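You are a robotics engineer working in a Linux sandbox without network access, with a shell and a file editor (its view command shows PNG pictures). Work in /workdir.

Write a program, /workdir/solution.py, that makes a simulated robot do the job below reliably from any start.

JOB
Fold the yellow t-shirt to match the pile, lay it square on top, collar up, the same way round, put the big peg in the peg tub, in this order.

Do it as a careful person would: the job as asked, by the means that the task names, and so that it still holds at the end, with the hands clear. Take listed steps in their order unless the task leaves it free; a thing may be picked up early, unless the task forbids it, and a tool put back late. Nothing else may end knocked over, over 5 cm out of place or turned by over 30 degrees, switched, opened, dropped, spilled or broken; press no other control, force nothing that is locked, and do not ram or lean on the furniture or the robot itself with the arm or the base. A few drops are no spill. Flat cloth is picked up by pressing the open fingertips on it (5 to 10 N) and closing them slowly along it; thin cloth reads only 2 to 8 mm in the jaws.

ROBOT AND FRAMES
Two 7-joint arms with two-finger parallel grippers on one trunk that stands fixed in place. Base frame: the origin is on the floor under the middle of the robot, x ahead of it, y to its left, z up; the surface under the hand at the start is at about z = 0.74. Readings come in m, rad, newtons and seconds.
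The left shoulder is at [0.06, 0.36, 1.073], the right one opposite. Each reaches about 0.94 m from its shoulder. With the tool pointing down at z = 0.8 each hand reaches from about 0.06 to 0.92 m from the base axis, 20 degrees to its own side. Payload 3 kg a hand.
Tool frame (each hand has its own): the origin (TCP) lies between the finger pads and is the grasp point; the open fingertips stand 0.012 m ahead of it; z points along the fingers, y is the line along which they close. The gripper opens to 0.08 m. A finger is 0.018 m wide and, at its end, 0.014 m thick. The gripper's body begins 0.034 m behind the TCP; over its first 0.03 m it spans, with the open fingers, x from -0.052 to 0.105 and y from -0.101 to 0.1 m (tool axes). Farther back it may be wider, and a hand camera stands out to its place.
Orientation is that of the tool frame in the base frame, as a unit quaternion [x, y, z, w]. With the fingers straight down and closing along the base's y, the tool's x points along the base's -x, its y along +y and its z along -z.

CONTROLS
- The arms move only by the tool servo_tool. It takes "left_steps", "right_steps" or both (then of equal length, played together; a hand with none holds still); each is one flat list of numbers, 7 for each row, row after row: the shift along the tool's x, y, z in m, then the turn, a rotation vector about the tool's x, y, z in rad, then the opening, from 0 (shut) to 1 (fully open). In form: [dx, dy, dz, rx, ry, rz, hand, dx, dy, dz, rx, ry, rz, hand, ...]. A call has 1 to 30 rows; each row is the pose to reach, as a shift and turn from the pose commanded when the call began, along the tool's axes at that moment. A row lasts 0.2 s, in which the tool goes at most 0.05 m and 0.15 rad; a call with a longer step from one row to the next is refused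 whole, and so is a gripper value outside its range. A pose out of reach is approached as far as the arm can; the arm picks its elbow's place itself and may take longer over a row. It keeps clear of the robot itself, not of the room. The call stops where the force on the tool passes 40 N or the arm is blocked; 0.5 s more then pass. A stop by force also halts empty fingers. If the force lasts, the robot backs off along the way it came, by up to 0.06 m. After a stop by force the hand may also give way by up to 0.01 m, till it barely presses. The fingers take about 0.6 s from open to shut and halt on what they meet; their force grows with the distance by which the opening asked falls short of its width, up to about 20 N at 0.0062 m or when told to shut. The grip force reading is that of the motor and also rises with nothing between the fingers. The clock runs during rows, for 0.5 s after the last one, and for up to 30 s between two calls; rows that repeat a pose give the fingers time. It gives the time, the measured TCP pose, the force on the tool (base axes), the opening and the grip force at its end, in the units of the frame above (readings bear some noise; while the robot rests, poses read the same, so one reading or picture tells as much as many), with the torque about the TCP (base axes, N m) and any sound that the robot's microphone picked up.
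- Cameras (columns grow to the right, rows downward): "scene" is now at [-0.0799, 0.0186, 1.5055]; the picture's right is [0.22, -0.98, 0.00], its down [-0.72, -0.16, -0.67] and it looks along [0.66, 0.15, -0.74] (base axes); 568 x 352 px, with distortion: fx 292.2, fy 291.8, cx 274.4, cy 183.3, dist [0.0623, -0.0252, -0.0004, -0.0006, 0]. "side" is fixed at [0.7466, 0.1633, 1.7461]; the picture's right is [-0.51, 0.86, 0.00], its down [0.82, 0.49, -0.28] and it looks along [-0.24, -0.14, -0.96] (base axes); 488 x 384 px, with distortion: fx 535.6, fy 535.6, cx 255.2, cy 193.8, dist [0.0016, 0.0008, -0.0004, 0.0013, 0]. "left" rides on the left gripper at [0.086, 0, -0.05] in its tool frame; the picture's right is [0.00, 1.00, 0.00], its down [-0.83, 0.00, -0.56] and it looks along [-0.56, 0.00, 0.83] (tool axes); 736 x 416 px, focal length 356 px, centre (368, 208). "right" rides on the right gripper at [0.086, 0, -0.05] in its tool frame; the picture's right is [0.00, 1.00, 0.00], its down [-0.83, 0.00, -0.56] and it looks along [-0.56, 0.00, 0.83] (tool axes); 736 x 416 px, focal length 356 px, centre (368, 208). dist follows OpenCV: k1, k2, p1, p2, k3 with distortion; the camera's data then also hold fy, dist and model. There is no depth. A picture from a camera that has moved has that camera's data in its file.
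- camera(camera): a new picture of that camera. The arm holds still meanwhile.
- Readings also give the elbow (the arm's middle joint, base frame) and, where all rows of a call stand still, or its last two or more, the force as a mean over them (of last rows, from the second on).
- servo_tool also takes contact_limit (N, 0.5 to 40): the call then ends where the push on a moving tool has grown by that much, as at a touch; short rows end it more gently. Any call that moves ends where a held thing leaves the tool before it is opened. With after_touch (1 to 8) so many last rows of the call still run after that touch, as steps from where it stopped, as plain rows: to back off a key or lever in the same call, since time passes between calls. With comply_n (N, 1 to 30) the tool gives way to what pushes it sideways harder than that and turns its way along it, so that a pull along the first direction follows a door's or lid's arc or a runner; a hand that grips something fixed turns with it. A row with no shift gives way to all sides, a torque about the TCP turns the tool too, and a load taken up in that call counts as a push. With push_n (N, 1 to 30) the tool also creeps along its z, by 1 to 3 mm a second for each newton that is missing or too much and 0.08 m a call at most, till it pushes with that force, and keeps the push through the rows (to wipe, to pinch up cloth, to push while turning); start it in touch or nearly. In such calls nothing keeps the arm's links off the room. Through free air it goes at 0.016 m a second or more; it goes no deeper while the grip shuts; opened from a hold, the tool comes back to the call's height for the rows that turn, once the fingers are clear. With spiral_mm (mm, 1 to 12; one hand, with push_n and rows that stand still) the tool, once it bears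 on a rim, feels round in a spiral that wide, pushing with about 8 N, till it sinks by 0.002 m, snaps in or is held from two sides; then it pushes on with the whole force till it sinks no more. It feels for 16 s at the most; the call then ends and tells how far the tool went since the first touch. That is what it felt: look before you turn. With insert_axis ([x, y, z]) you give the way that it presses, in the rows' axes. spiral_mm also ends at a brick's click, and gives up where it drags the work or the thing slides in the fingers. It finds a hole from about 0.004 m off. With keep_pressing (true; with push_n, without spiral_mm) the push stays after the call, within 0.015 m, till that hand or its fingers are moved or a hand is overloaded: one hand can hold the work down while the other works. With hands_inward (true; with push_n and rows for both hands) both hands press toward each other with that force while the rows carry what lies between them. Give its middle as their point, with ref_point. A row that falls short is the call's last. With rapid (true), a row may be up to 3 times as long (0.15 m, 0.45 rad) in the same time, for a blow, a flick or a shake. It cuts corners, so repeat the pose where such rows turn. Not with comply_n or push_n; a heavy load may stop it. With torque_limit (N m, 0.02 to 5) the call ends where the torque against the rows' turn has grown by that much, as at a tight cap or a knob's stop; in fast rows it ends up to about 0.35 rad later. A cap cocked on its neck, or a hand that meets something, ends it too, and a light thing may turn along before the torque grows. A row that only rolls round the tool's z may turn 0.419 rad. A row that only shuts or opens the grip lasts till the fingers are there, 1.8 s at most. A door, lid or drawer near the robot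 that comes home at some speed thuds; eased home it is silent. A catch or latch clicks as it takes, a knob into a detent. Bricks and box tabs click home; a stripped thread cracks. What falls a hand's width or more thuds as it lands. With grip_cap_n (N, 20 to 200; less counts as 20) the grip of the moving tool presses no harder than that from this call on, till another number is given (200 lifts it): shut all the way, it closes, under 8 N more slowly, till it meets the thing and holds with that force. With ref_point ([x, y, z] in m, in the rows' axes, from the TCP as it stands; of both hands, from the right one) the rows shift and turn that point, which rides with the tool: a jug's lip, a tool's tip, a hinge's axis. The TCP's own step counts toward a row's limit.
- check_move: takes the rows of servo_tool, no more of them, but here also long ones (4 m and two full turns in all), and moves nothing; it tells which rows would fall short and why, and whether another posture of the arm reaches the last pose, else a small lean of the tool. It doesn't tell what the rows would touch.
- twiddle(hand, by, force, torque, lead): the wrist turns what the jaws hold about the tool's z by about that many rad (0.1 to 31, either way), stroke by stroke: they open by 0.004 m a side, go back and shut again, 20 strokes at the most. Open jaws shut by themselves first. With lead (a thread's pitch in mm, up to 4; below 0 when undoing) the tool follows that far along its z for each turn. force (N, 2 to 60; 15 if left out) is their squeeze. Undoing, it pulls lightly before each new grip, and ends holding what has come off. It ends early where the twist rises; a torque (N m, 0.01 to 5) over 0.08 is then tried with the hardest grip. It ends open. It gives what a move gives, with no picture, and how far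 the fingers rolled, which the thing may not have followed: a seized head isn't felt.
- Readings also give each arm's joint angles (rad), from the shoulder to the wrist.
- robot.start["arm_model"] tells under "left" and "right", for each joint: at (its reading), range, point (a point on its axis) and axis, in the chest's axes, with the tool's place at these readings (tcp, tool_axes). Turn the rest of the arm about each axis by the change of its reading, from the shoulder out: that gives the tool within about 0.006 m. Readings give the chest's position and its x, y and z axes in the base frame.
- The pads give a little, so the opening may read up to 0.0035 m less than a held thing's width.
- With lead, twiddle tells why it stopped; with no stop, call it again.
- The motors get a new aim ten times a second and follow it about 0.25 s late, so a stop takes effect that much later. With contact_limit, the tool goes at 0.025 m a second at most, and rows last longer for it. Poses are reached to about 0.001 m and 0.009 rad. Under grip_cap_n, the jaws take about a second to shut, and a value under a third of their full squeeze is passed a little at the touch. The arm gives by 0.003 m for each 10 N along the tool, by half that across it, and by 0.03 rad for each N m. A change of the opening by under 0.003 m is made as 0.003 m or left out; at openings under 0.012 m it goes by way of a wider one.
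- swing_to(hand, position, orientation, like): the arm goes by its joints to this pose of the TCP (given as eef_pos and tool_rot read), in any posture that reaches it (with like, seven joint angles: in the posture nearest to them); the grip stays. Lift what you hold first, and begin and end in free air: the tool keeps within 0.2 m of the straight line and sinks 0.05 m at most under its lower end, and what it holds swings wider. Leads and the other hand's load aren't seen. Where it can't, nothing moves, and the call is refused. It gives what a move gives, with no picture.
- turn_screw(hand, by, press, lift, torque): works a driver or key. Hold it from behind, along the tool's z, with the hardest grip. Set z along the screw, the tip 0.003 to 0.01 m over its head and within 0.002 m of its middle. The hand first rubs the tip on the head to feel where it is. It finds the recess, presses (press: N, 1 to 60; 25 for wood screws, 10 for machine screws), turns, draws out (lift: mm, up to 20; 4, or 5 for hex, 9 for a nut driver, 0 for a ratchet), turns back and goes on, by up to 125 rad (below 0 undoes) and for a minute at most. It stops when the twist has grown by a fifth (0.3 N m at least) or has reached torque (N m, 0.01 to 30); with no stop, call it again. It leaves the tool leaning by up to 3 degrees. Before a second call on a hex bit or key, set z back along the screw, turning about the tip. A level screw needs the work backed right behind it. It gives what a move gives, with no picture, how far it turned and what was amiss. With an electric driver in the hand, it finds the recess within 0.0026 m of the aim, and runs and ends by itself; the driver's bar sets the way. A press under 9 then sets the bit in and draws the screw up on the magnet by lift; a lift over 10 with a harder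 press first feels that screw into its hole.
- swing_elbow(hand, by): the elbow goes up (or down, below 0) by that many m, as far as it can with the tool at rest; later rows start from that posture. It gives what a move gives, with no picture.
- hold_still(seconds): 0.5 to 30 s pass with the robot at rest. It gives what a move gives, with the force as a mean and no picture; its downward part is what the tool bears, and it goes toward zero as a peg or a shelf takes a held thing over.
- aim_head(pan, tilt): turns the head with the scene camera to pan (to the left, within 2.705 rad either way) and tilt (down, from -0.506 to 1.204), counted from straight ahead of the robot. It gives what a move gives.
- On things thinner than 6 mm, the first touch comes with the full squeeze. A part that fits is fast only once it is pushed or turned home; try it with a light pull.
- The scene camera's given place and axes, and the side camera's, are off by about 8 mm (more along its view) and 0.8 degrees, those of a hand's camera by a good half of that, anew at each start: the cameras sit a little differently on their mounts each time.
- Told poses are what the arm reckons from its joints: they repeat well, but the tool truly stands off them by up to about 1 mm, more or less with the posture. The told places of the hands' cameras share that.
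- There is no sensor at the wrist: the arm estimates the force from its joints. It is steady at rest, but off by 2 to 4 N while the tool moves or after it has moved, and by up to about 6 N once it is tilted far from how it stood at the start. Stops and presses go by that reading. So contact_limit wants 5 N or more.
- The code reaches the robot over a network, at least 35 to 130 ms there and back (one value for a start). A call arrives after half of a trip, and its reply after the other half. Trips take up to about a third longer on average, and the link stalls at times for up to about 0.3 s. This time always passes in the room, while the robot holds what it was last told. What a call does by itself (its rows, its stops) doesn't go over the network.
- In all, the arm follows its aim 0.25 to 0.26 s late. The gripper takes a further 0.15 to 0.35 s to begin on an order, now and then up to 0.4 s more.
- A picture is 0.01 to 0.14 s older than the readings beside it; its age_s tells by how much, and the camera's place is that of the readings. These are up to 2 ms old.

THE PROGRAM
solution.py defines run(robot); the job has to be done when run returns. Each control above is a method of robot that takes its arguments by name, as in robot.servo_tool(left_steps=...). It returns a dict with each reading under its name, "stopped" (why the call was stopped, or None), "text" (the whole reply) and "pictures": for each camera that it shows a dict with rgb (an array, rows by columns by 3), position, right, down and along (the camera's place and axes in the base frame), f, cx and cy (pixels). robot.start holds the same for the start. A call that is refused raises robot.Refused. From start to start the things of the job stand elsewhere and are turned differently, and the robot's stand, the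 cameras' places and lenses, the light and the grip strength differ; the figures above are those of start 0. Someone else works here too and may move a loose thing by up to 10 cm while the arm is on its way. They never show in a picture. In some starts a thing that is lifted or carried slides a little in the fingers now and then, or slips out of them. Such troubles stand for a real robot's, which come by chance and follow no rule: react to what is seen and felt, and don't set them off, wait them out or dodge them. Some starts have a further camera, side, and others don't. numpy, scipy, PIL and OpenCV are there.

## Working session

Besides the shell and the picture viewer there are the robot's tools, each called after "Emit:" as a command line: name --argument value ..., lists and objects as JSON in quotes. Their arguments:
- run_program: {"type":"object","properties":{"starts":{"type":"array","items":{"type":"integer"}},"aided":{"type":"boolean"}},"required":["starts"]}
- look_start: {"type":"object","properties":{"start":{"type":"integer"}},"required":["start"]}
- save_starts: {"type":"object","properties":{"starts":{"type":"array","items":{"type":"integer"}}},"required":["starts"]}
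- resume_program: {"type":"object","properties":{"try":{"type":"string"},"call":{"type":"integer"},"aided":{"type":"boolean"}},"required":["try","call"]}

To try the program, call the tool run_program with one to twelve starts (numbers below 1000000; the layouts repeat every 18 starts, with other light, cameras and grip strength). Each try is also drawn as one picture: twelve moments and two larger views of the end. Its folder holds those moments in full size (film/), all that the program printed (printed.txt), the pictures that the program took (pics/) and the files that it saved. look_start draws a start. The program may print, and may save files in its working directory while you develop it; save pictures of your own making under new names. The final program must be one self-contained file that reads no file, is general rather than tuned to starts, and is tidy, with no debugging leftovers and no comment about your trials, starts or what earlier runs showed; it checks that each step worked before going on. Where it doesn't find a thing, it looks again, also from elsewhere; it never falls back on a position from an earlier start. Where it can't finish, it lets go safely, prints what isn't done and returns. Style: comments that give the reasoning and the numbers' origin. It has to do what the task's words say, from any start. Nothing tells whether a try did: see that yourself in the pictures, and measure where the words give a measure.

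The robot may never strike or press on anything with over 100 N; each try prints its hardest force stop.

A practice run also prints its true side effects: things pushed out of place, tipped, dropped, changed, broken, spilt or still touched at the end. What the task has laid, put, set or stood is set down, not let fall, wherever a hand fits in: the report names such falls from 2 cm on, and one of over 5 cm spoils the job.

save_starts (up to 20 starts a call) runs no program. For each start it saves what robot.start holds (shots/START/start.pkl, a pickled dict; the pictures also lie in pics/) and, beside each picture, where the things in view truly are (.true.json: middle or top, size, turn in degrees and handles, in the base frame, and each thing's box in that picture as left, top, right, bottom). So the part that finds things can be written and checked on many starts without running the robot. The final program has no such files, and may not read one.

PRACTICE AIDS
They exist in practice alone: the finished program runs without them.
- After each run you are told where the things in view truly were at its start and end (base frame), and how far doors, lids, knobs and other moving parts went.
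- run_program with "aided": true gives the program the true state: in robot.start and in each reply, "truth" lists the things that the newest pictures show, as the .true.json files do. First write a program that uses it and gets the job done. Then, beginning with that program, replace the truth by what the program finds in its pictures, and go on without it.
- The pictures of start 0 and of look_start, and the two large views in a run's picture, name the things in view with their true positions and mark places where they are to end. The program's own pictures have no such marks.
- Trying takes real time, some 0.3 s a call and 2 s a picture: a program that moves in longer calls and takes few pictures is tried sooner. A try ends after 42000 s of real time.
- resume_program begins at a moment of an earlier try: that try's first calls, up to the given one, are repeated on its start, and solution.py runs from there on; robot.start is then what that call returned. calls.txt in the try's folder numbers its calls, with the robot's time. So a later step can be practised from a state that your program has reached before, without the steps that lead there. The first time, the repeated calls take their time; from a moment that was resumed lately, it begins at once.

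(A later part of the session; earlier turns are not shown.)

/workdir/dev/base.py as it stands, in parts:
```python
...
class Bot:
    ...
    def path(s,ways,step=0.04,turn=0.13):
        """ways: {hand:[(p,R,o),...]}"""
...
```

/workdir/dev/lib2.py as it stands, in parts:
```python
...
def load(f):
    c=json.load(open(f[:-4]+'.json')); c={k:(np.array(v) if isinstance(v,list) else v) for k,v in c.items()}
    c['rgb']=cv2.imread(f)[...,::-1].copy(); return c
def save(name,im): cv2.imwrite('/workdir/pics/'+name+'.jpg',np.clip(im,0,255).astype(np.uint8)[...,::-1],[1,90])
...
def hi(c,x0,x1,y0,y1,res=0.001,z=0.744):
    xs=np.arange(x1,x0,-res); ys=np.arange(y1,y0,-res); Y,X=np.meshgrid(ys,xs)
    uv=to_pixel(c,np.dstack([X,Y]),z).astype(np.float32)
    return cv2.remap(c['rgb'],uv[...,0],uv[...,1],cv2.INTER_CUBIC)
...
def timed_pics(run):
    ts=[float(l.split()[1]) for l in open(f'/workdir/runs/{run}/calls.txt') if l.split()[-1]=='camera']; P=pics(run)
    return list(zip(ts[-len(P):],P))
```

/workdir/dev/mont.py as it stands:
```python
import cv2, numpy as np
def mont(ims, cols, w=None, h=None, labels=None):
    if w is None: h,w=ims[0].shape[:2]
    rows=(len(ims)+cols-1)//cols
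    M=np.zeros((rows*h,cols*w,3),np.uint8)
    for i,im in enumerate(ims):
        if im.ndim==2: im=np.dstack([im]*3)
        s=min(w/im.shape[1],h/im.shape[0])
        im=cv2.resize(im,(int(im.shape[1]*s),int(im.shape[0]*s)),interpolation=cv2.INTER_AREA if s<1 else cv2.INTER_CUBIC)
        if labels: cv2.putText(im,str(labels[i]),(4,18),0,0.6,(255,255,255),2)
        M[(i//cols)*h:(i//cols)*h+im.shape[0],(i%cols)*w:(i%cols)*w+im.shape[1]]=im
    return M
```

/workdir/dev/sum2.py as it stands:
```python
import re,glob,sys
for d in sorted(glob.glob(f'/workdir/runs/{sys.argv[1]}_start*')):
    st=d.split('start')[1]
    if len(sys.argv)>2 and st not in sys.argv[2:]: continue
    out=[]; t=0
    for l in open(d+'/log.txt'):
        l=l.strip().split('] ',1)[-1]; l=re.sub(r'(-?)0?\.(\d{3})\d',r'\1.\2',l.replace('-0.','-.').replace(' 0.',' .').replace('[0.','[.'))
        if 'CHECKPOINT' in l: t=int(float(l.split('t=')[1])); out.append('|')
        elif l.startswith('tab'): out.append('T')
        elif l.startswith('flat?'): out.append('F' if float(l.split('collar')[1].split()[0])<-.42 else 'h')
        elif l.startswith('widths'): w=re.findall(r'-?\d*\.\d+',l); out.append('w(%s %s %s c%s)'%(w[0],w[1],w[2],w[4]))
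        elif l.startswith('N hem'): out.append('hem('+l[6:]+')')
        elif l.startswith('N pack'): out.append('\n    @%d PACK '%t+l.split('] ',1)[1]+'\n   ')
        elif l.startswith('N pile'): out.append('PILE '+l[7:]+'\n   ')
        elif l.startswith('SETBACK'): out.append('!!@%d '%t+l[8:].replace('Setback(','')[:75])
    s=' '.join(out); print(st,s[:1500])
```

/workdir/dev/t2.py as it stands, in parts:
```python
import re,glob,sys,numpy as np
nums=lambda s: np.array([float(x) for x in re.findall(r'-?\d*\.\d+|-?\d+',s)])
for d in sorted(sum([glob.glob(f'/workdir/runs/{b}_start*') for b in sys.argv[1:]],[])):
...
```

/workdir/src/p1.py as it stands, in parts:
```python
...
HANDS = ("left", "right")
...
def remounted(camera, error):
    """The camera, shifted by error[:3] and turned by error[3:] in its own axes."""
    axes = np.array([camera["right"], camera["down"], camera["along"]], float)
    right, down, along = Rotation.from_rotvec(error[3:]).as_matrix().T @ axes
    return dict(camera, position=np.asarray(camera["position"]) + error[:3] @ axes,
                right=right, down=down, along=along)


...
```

```bash
cd /workdir; ls runs | tail -14; python3 dev/sum2.py 034 584 585 | cut -c1-200; python3 dev/t2.py 034
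```

```text
032_start570
033_start570
034_start576
034_start578
034_start580
034_start581
034_start582
034_start584
034_start585
034_start586
034_start588
034_start589
034_start592
034_start593
584 T | T | | T | | h | F | w(.257 .263 .270 c.021) | w(.188 .179 .169 c.001) hem(.006 .007 .001) | 
    @335 PACK .000 .218 .184 .920 print [-.016 .011] collar [-.108 -.013 .002]
    PILE -.012 .012 .002 .016 print [.021 .007]
   
585 T | T | h | F | w(.260 .270 .283 c.025) | w(.196 .188 .179 c.011) hem(.004 -.000 .004) | 
    @246 PACK .000 .230 .196 .913 print [-.021 .015] collar [-.111 -.043 .003]
    PILE -.017 .008 -.017 .001 print [.015 .005]
   
034 576 5  | hem+0.023 side+0.014 F16 o 9.8>7.9 air 0.99      | hem+0.014 side+0.027 F13 o 9.6>7.2 air 1.00     
034 578 5  | hem+0.002 side+0.016 F12 o 8.2>7.8 air 1.01      | hem+0.011 side+0.022 F16 o11.8>10.1 air 1.00     
034 578 5  | hem+0.006 side+0.018 F12 o 6.3>5.5 air 0.99      | hem+0.020 side+0.026 F13 o12.0>9.7 air 1.00     
034 578 5  | hem+0.025 side+0.022 F18 o10.3>7.6 air 1.00      | hem+0.006 side+0.025 F16 o 8.2>6.8 air 1.01     
034 580 7  | hem+0.010 side+0.014 F15 o16.2>7.6 air 1.00      | hem+0.005 side+0.016 F13 o13.7>7.9 air 1.01     
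034 580 7  | hem+0.011 side+0.017 F17 o12.6>7.2 air 0.99      | hem+0.019 side+0.027 F17 o11.9>7.6 air 0.99     
034 581 7  | hem+0.033 side+0.018 F18 o12.7>4.9 air 0.74 MISS | hem+0.010 side+0.005 F13 o11.4>6.1 air 1.00     
034 581 7  | hem+0.014 side+0.019 F16 o15.3>10.1 air 1.00      | hem+0.005 side+0.015 F13 o12.5>7.5 air 1.00     
034 582 7  | hem+0.013 side+0.019 F11 o21.2>8.1 air 1.00      | hem+0.012 side+0.012 F15 o22.9>9.6 air 1.00     
034 584 7  | hem+0.016 side+0.020 F 9 o14.4>8.0 air 1.00      | hem-0.007 side+0.005 F13 o11.6>4.2 air 0.74 MISS
034 585 5  | hem+0.027 side+0.015 F13 o 7.3>6.4 air 0.76 MISS | hem+0.004 side+0.022 F12 o 6.2>5.6 air 1.00     
034 586 7  | hem+0.033 side+0.019 F18 o 8.8>5.5 air 0.81 MISS | hem+0.005 side+0.019 F14 o11.7>8.8 air 1.00     
034 586 7  | hem+0.017 side+0.022 F17 o19.6>10.8 air 1.00      | hem+0.009 side+0.023 F11 o13.2>6.2 air 1.01     
034 588 7  | hem+0.025 side+0.019 F14 o17.6>7.7 air 1.01      | hem+0.001 side+0.012 F14 o15.4>6.6 air 1.01     
034 589 7  | hem+0.030 side+0.012 F12 o26.9>8.4 air 0.98      | hem+0.013 side+0.025 F21 o25.5>5.9 air 0.99     
034 592 7  | hem+0.016 side+0.013 F15 o13.7>8.4 air 1.00      | hem+0.000 side+0.018 F12 o 9.4>8.6 air 1.01     
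034 593 7  | hem+0.021 side+0.016 F15 o16.8>10.3 air 1.01      | hem+0.003 side+0.011 F10 o12.5>7.0 air 1.01     
```

```bash
cd /workdir; cat dev/rf.py; python3 dev/t3.py 034; python3 dev/rf.py 034
```

```text
exec(open('/workdir/dev/lib2.py').read())
# right sleeve before and after the right fold
ims=[]; rows=[]
for d in sorted(glob.glob(f'/workdir/runs/{sys.argv[1]}_start*')):
    d=os.path.basename(d); st=d.split('start')[1]; TP=timed_pics(d); prev=None
    for l in open(f'/workdir/runs/{d}/log.txt'):
        if 'CHECKPOINT' in l: t=float(l.split('t=')[1])
        if 'flat?' in l: prev=t
        if '] widths' in l and prev:
            rows.append((float(l.split('collar')[1].split()[1]),st,prev,t,TP)); prev=None
rows.sort(key=lambda r:r[0]); print(len(rows))
for c,st,t0,t1,TP in rows[:4]+rows[-8:]:
    im=hi(load(min(TP,key=lambda f:abs(f[0]-t0))[1]),.32,.62,-.06,.24,0.001).copy(); cv2.putText(im,'%s@%d %+.3f'%(st,t0,c),(3,16),0,0.55,(255,0,0),2); ims.append(im)
    ims.append(hi(load(min(TP,key=lambda f:abs(f[0]-t1))[1]),.32,.62,-.06,.24,0.001))
save('a',mont(ims,6,230,230))
0.099 034_start576 goal 0.090 edge -0.175 pilex 0.41      hem +0.003 collar +0.013 dyaw -0.9 | left: -0.003 -0.006 -0.011 collar +0.019
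0.104 034_start592 goal 0.090 edge -0.236 pilex 0.35      hem -0.005 collar +0.017 dyaw +1.0 | left: -0.004 -0.011 -0.012 collar +0.021
0.104 034_start588 goal 0.090 edge -0.150 pilex 0.37      hem +0.003 collar +0.017 dyaw +0.9 | left: -0.004 -0.011 -0.014 collar +0.023
0.106 034_start580 goal 0.090 edge -0.179 pilex 0.46      hem -0.002 collar +0.001 dyaw -0.9 | left: -0.000 -0.002 +0.004 collar -0.004
0.108 034_start584 goal 0.090 edge -0.276 pilex 0.42      hem +0.004 collar +0.021 dyaw +1.2 | left: -0.004 -0.014 -0.023 collar +0.009
0.110 034_start589 goal 0.090 edge -0.150 pilex 0.40      hem -0.007 collar -0.001 dyaw -0.8 | left: +0.005 +0.003 -0.005 collar +0.022
0.112 034_start578 goal 0.090 edge -0.234 pilex 0.47      hem -0.004 collar -0.007 dyaw -0.2 | left: +0.003 -0.003 -0.010 collar +0.013
0.094 034_start585 goal 0.115 edge -0.055 pilex 0.40 over hem +0.001 collar +0.025 dyaw +1.2 | left: -0.007 -0.016 -0.024 collar +0.020
0.100 034_start586 goal 0.106 edge -0.064 pilex 0.41 over hem -0.001 collar +0.015 dyaw -0.5 | left: -0.009 -0.014 -0.014 collar +0.009
0.105 034_start593 goal 0.107 edge -0.062 pilex 0.51 over hem -0.005 collar -0.003 dyaw +0.1 | left: +0.009 +0.001 -0.001 collar +0.019
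0.106 034_start581 goal 0.090 edge -0.108 pilex 0.52 over hem -0.008 collar +0.011 dyaw -0.3 | left: -0.019 -0.023 -0.031 collar +0.011
0.106 034_start582 goal 0.090 edge -0.127 pilex 0.46 over hem +0.008 collar -0.005 dyaw -0.1 | left: +0.006 -0.007 -0.006 collar +0.004
23
```

View /workdir/pics/a.jpg

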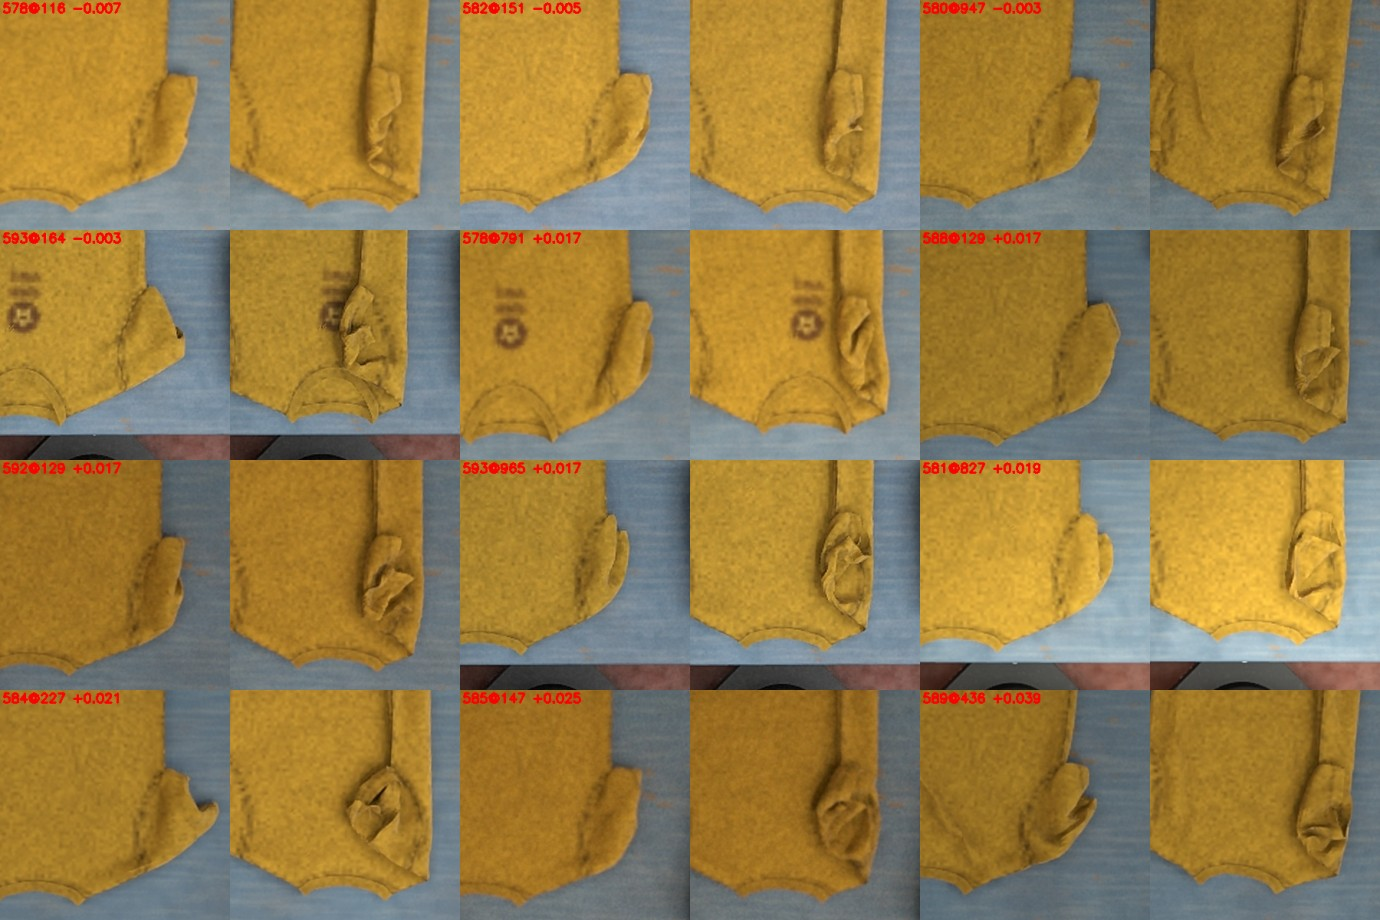

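```bash
cd /workdir; cat > dev/hemend.py <<'E'
exec(open('/workdir/dev/lib2.py').read())
import re
nums=lambda s: np.array([float(x) for x in re.findall(r'-?\d*\.\d+|-?\d+',s)])
ims=[]
for d in sorted(glob.glob(f'/workdir/runs/{sys.argv[1]}_start*')):
    d=os.path.basename(d); st=d.split('start')[1]; TP=timed_pics(d); L=open(f'/workdir/runs/{d}/log.txt').read().split('\n')
    if sys.argv[2:] and st not in sys.argv[2:]: continue
    cps=[(k,float(l.split('t=')[1])) for k,l in enumerate(L) if 'CHECKPOINT' in l]
    for i in [k for k,l in enumerate(L) if 'N pack' in l][:1]:
        (k0,t0),(k1,t1)=[c for c in cps if c[0]<i][-2:]
        for k,t in ((k0,t0),(k1,t1)):
            tr=nums([l for l in L[:k] if 'TRUTH' in l][-1].split('TRUTH')[1]); own=tr[:12].reshape(4,3); q=own[:2,:2].mean(0)
            im=hi(load(min(TP,key=lambda f:abs(f[0]-t))[1]),q[0]-.10,q[0]+.06,q[1]-.12,q[1]+.12,0.001,0.75).copy()
            for c in own[:2]: cv2.circle(im,tuple(int(x) for x in ((q+(.06,.12)-c[:2])/.001)[::-1]),3,(255,0,0),-1)
            cv2.putText(im,st,(3,16),0,0.55,(255,0,0),2); ims.append(im)
save('a',mont(ims,6,240,160))
E
python3 dev/hemend.py 034
```

```text
(no output)
```

View /workdir/pics/a.jpg

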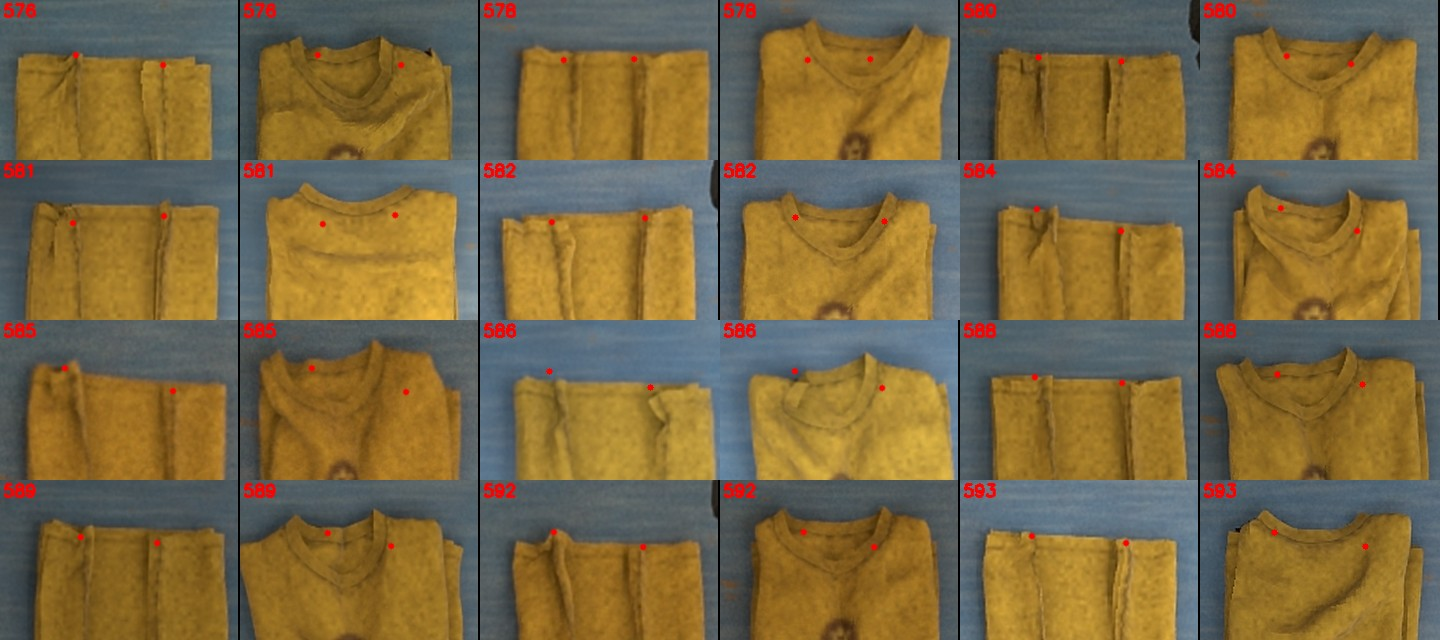

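```bash
cd /workdir; cat > dev/midhem.py <<'E'
exec(open('/workdir/dev/lib2.py').read())
import re
nums=lambda s: np.array([float(x) for x in re.findall(r'-?\d*\.\d+|-?\d+',s)])
ims=[]
for d in sorted(glob.glob(f'/workdir/runs/{sys.argv[1]}_start*')):
    d=os.path.basename(d); st=d.split('start')[1]; TP=timed_pics(d); L=open(f'/workdir/runs/{d}/log.txt').read().split('\n')
    if sys.argv[2:] and st not in sys.argv[2:]: continue
    mount=pickle.load(open(f'/workdir/runs/{d}/state.pkl','rb'))[1]
    for i in [k for k,l in enumerate(L) if 'N hem' in l][:1]:
        t=float([l for l in L[:i] if ' t=' in l][-1].split(' t=')[1].split()[0])
        k=next(k for k in range(i,len(L)) if 'CHECKP' in L[k])
        own=nums([l for l in L[:k] if 'TRUTH' in l][-1].split('TRUTH')[1])[:12].reshape(4,3); q=own[:2,:2].mean(0)
        for h in HANDS:
            c=remounted(load(min([f for f in TP if h in f[1][-10:]],key=lambda f:abs(f[0]-t))[1]),mount[h])
            im=hi(c,q[0]-.10,q[0]+.06,q[1]-.12,q[1]+.12,0.001,0.748).copy()
            for c in own[:2]: cv2.circle(im,tuple(int(x) for x in ((q+(.06,.12)-c[:2])/.001)[::-1]),3,(255,0,0),-1)
            cv2.putText(im,st+h[0],(3,16),0,0.55,(255,0,0),2); ims.append(im)
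save('a',mont(ims,6,240,160))
E
python3 dev/midhem.py 034
```

```text
(no output)
```

View /workdir/pics/a.jpg

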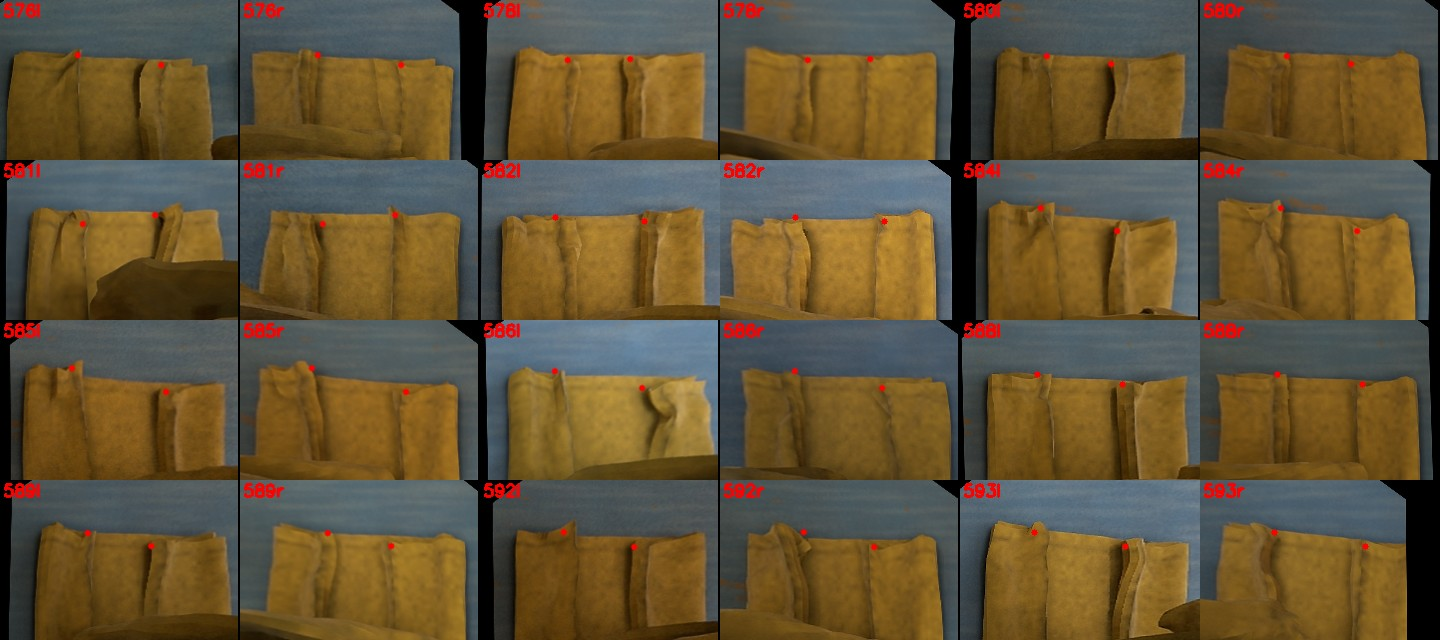

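```bash
cd /workdir; python3 dev/sum2.py 034 | grep -A1 PACK | grep -v '^--' | cut -c1-120 | paste - - | sed 's/  */ /g' | grep PILE; python3 dev/fin2.py 034 last
```

```text
 @217 PACK -.000 .214 .196 .946 print [-.016 .009] collar [-.112 -.019 .003]	 PILE .004 .017 -.010 .009 print [.021 .006]
 @211 PACK -3.110 .219 .186 .922 print [-.015 -.006] collar [-.112 .009 .001]	 PILE .003 .007 -.009 .002 print [.027 -.013]
 @1385 PACK -2.337 .214 .199 .933 print [-.021 -.006] collar [-.108 .003 .002]	 PILE .004 .001 -.021 .011 print [.019 -.020]
 @1782 PACK -.690 .212 .184 .946 print [-.023 .011] collar [-.109 -.015 .002]	 PILE .003 .004 .000 .002 print [.017 .011]
 @238 PACK -1.316 .216 .186 .940 print [-.018 .002] collar [-.108 -.001 .002]	 PILE .003 .012 -.003 .003 print [.027 -.002]
 @1039 PACK -4.037 .212 .191 .927 print [-.019 .000] collar [-.108 .007 .002]	 PILE .003 .003 -.002 .010 print [.019 -.004]
 @926 PACK 1.302 .222 .186 .912 print [-.022 .013] collar [-.109 -.041 .002]	 PILE -.020 .000 -.007 .006 print [.018 .002]
 @1213 PACK -.000 .220 .176 .936 print [-.020 .010] collar [-.108 .005 .003]	 PILE .004 .008 .002 .000 print [.020 .006]
 @251 PACK -1.123 .213 .191 .941 print [-.016 .001] collar [-.108 .001 .001]	 PILE .002 .008 -.000 .010 print [.024 .002]
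 @335 PACK .000 .218 .184 .920 print [-.016 .011] collar [-.108 -.013 .002]	 PILE -.012 .012 .002 .016 print [.021 .007]
 @246 PACK .000 .230 .196 .913 print [-.021 .015] collar [-.111 -.043 .003]	 PILE -.017 .008 -.017 .001 print [.015 .005]
 @254 PACK 4.134 .220 .197 .913 print [-.025 .013] collar [-.109 -.045 .003]	 PILE .002 .016 -.016 .014 print [.022 .010]
 @559 PACK 5.856 .215 .190 .937 print [-.019 .004] collar [-.109 .005 .002]	 PILE .004 .008 -.002 .010 print [.017 .001]
 @236 PACK 5.587 .220 .198 .917 print [-.017 .014] collar [-.114 -.027 .003]	 PILE .003 .012 -.007 .014 print [.021 .008]
 @536 PACK .000 .212 .194 .909 print [-.013 .013] collar [-.103 -.019 .005]	 PILE .003 .007 -.000 .026 print [.025 .019]
 @225 PACK .000 .220 .190 .933 print [-.019 .005] collar [-.110 -.015 .002]	 PILE -.000 .010 -.010 -.002 print [.019 .000]
 @1056 PACK 1.974 .217 .198 .940 print [-.019 .005] collar [-.111 -.011 .002]	 PILE .003 .012 -.008 .013 print [.022 .005]
```

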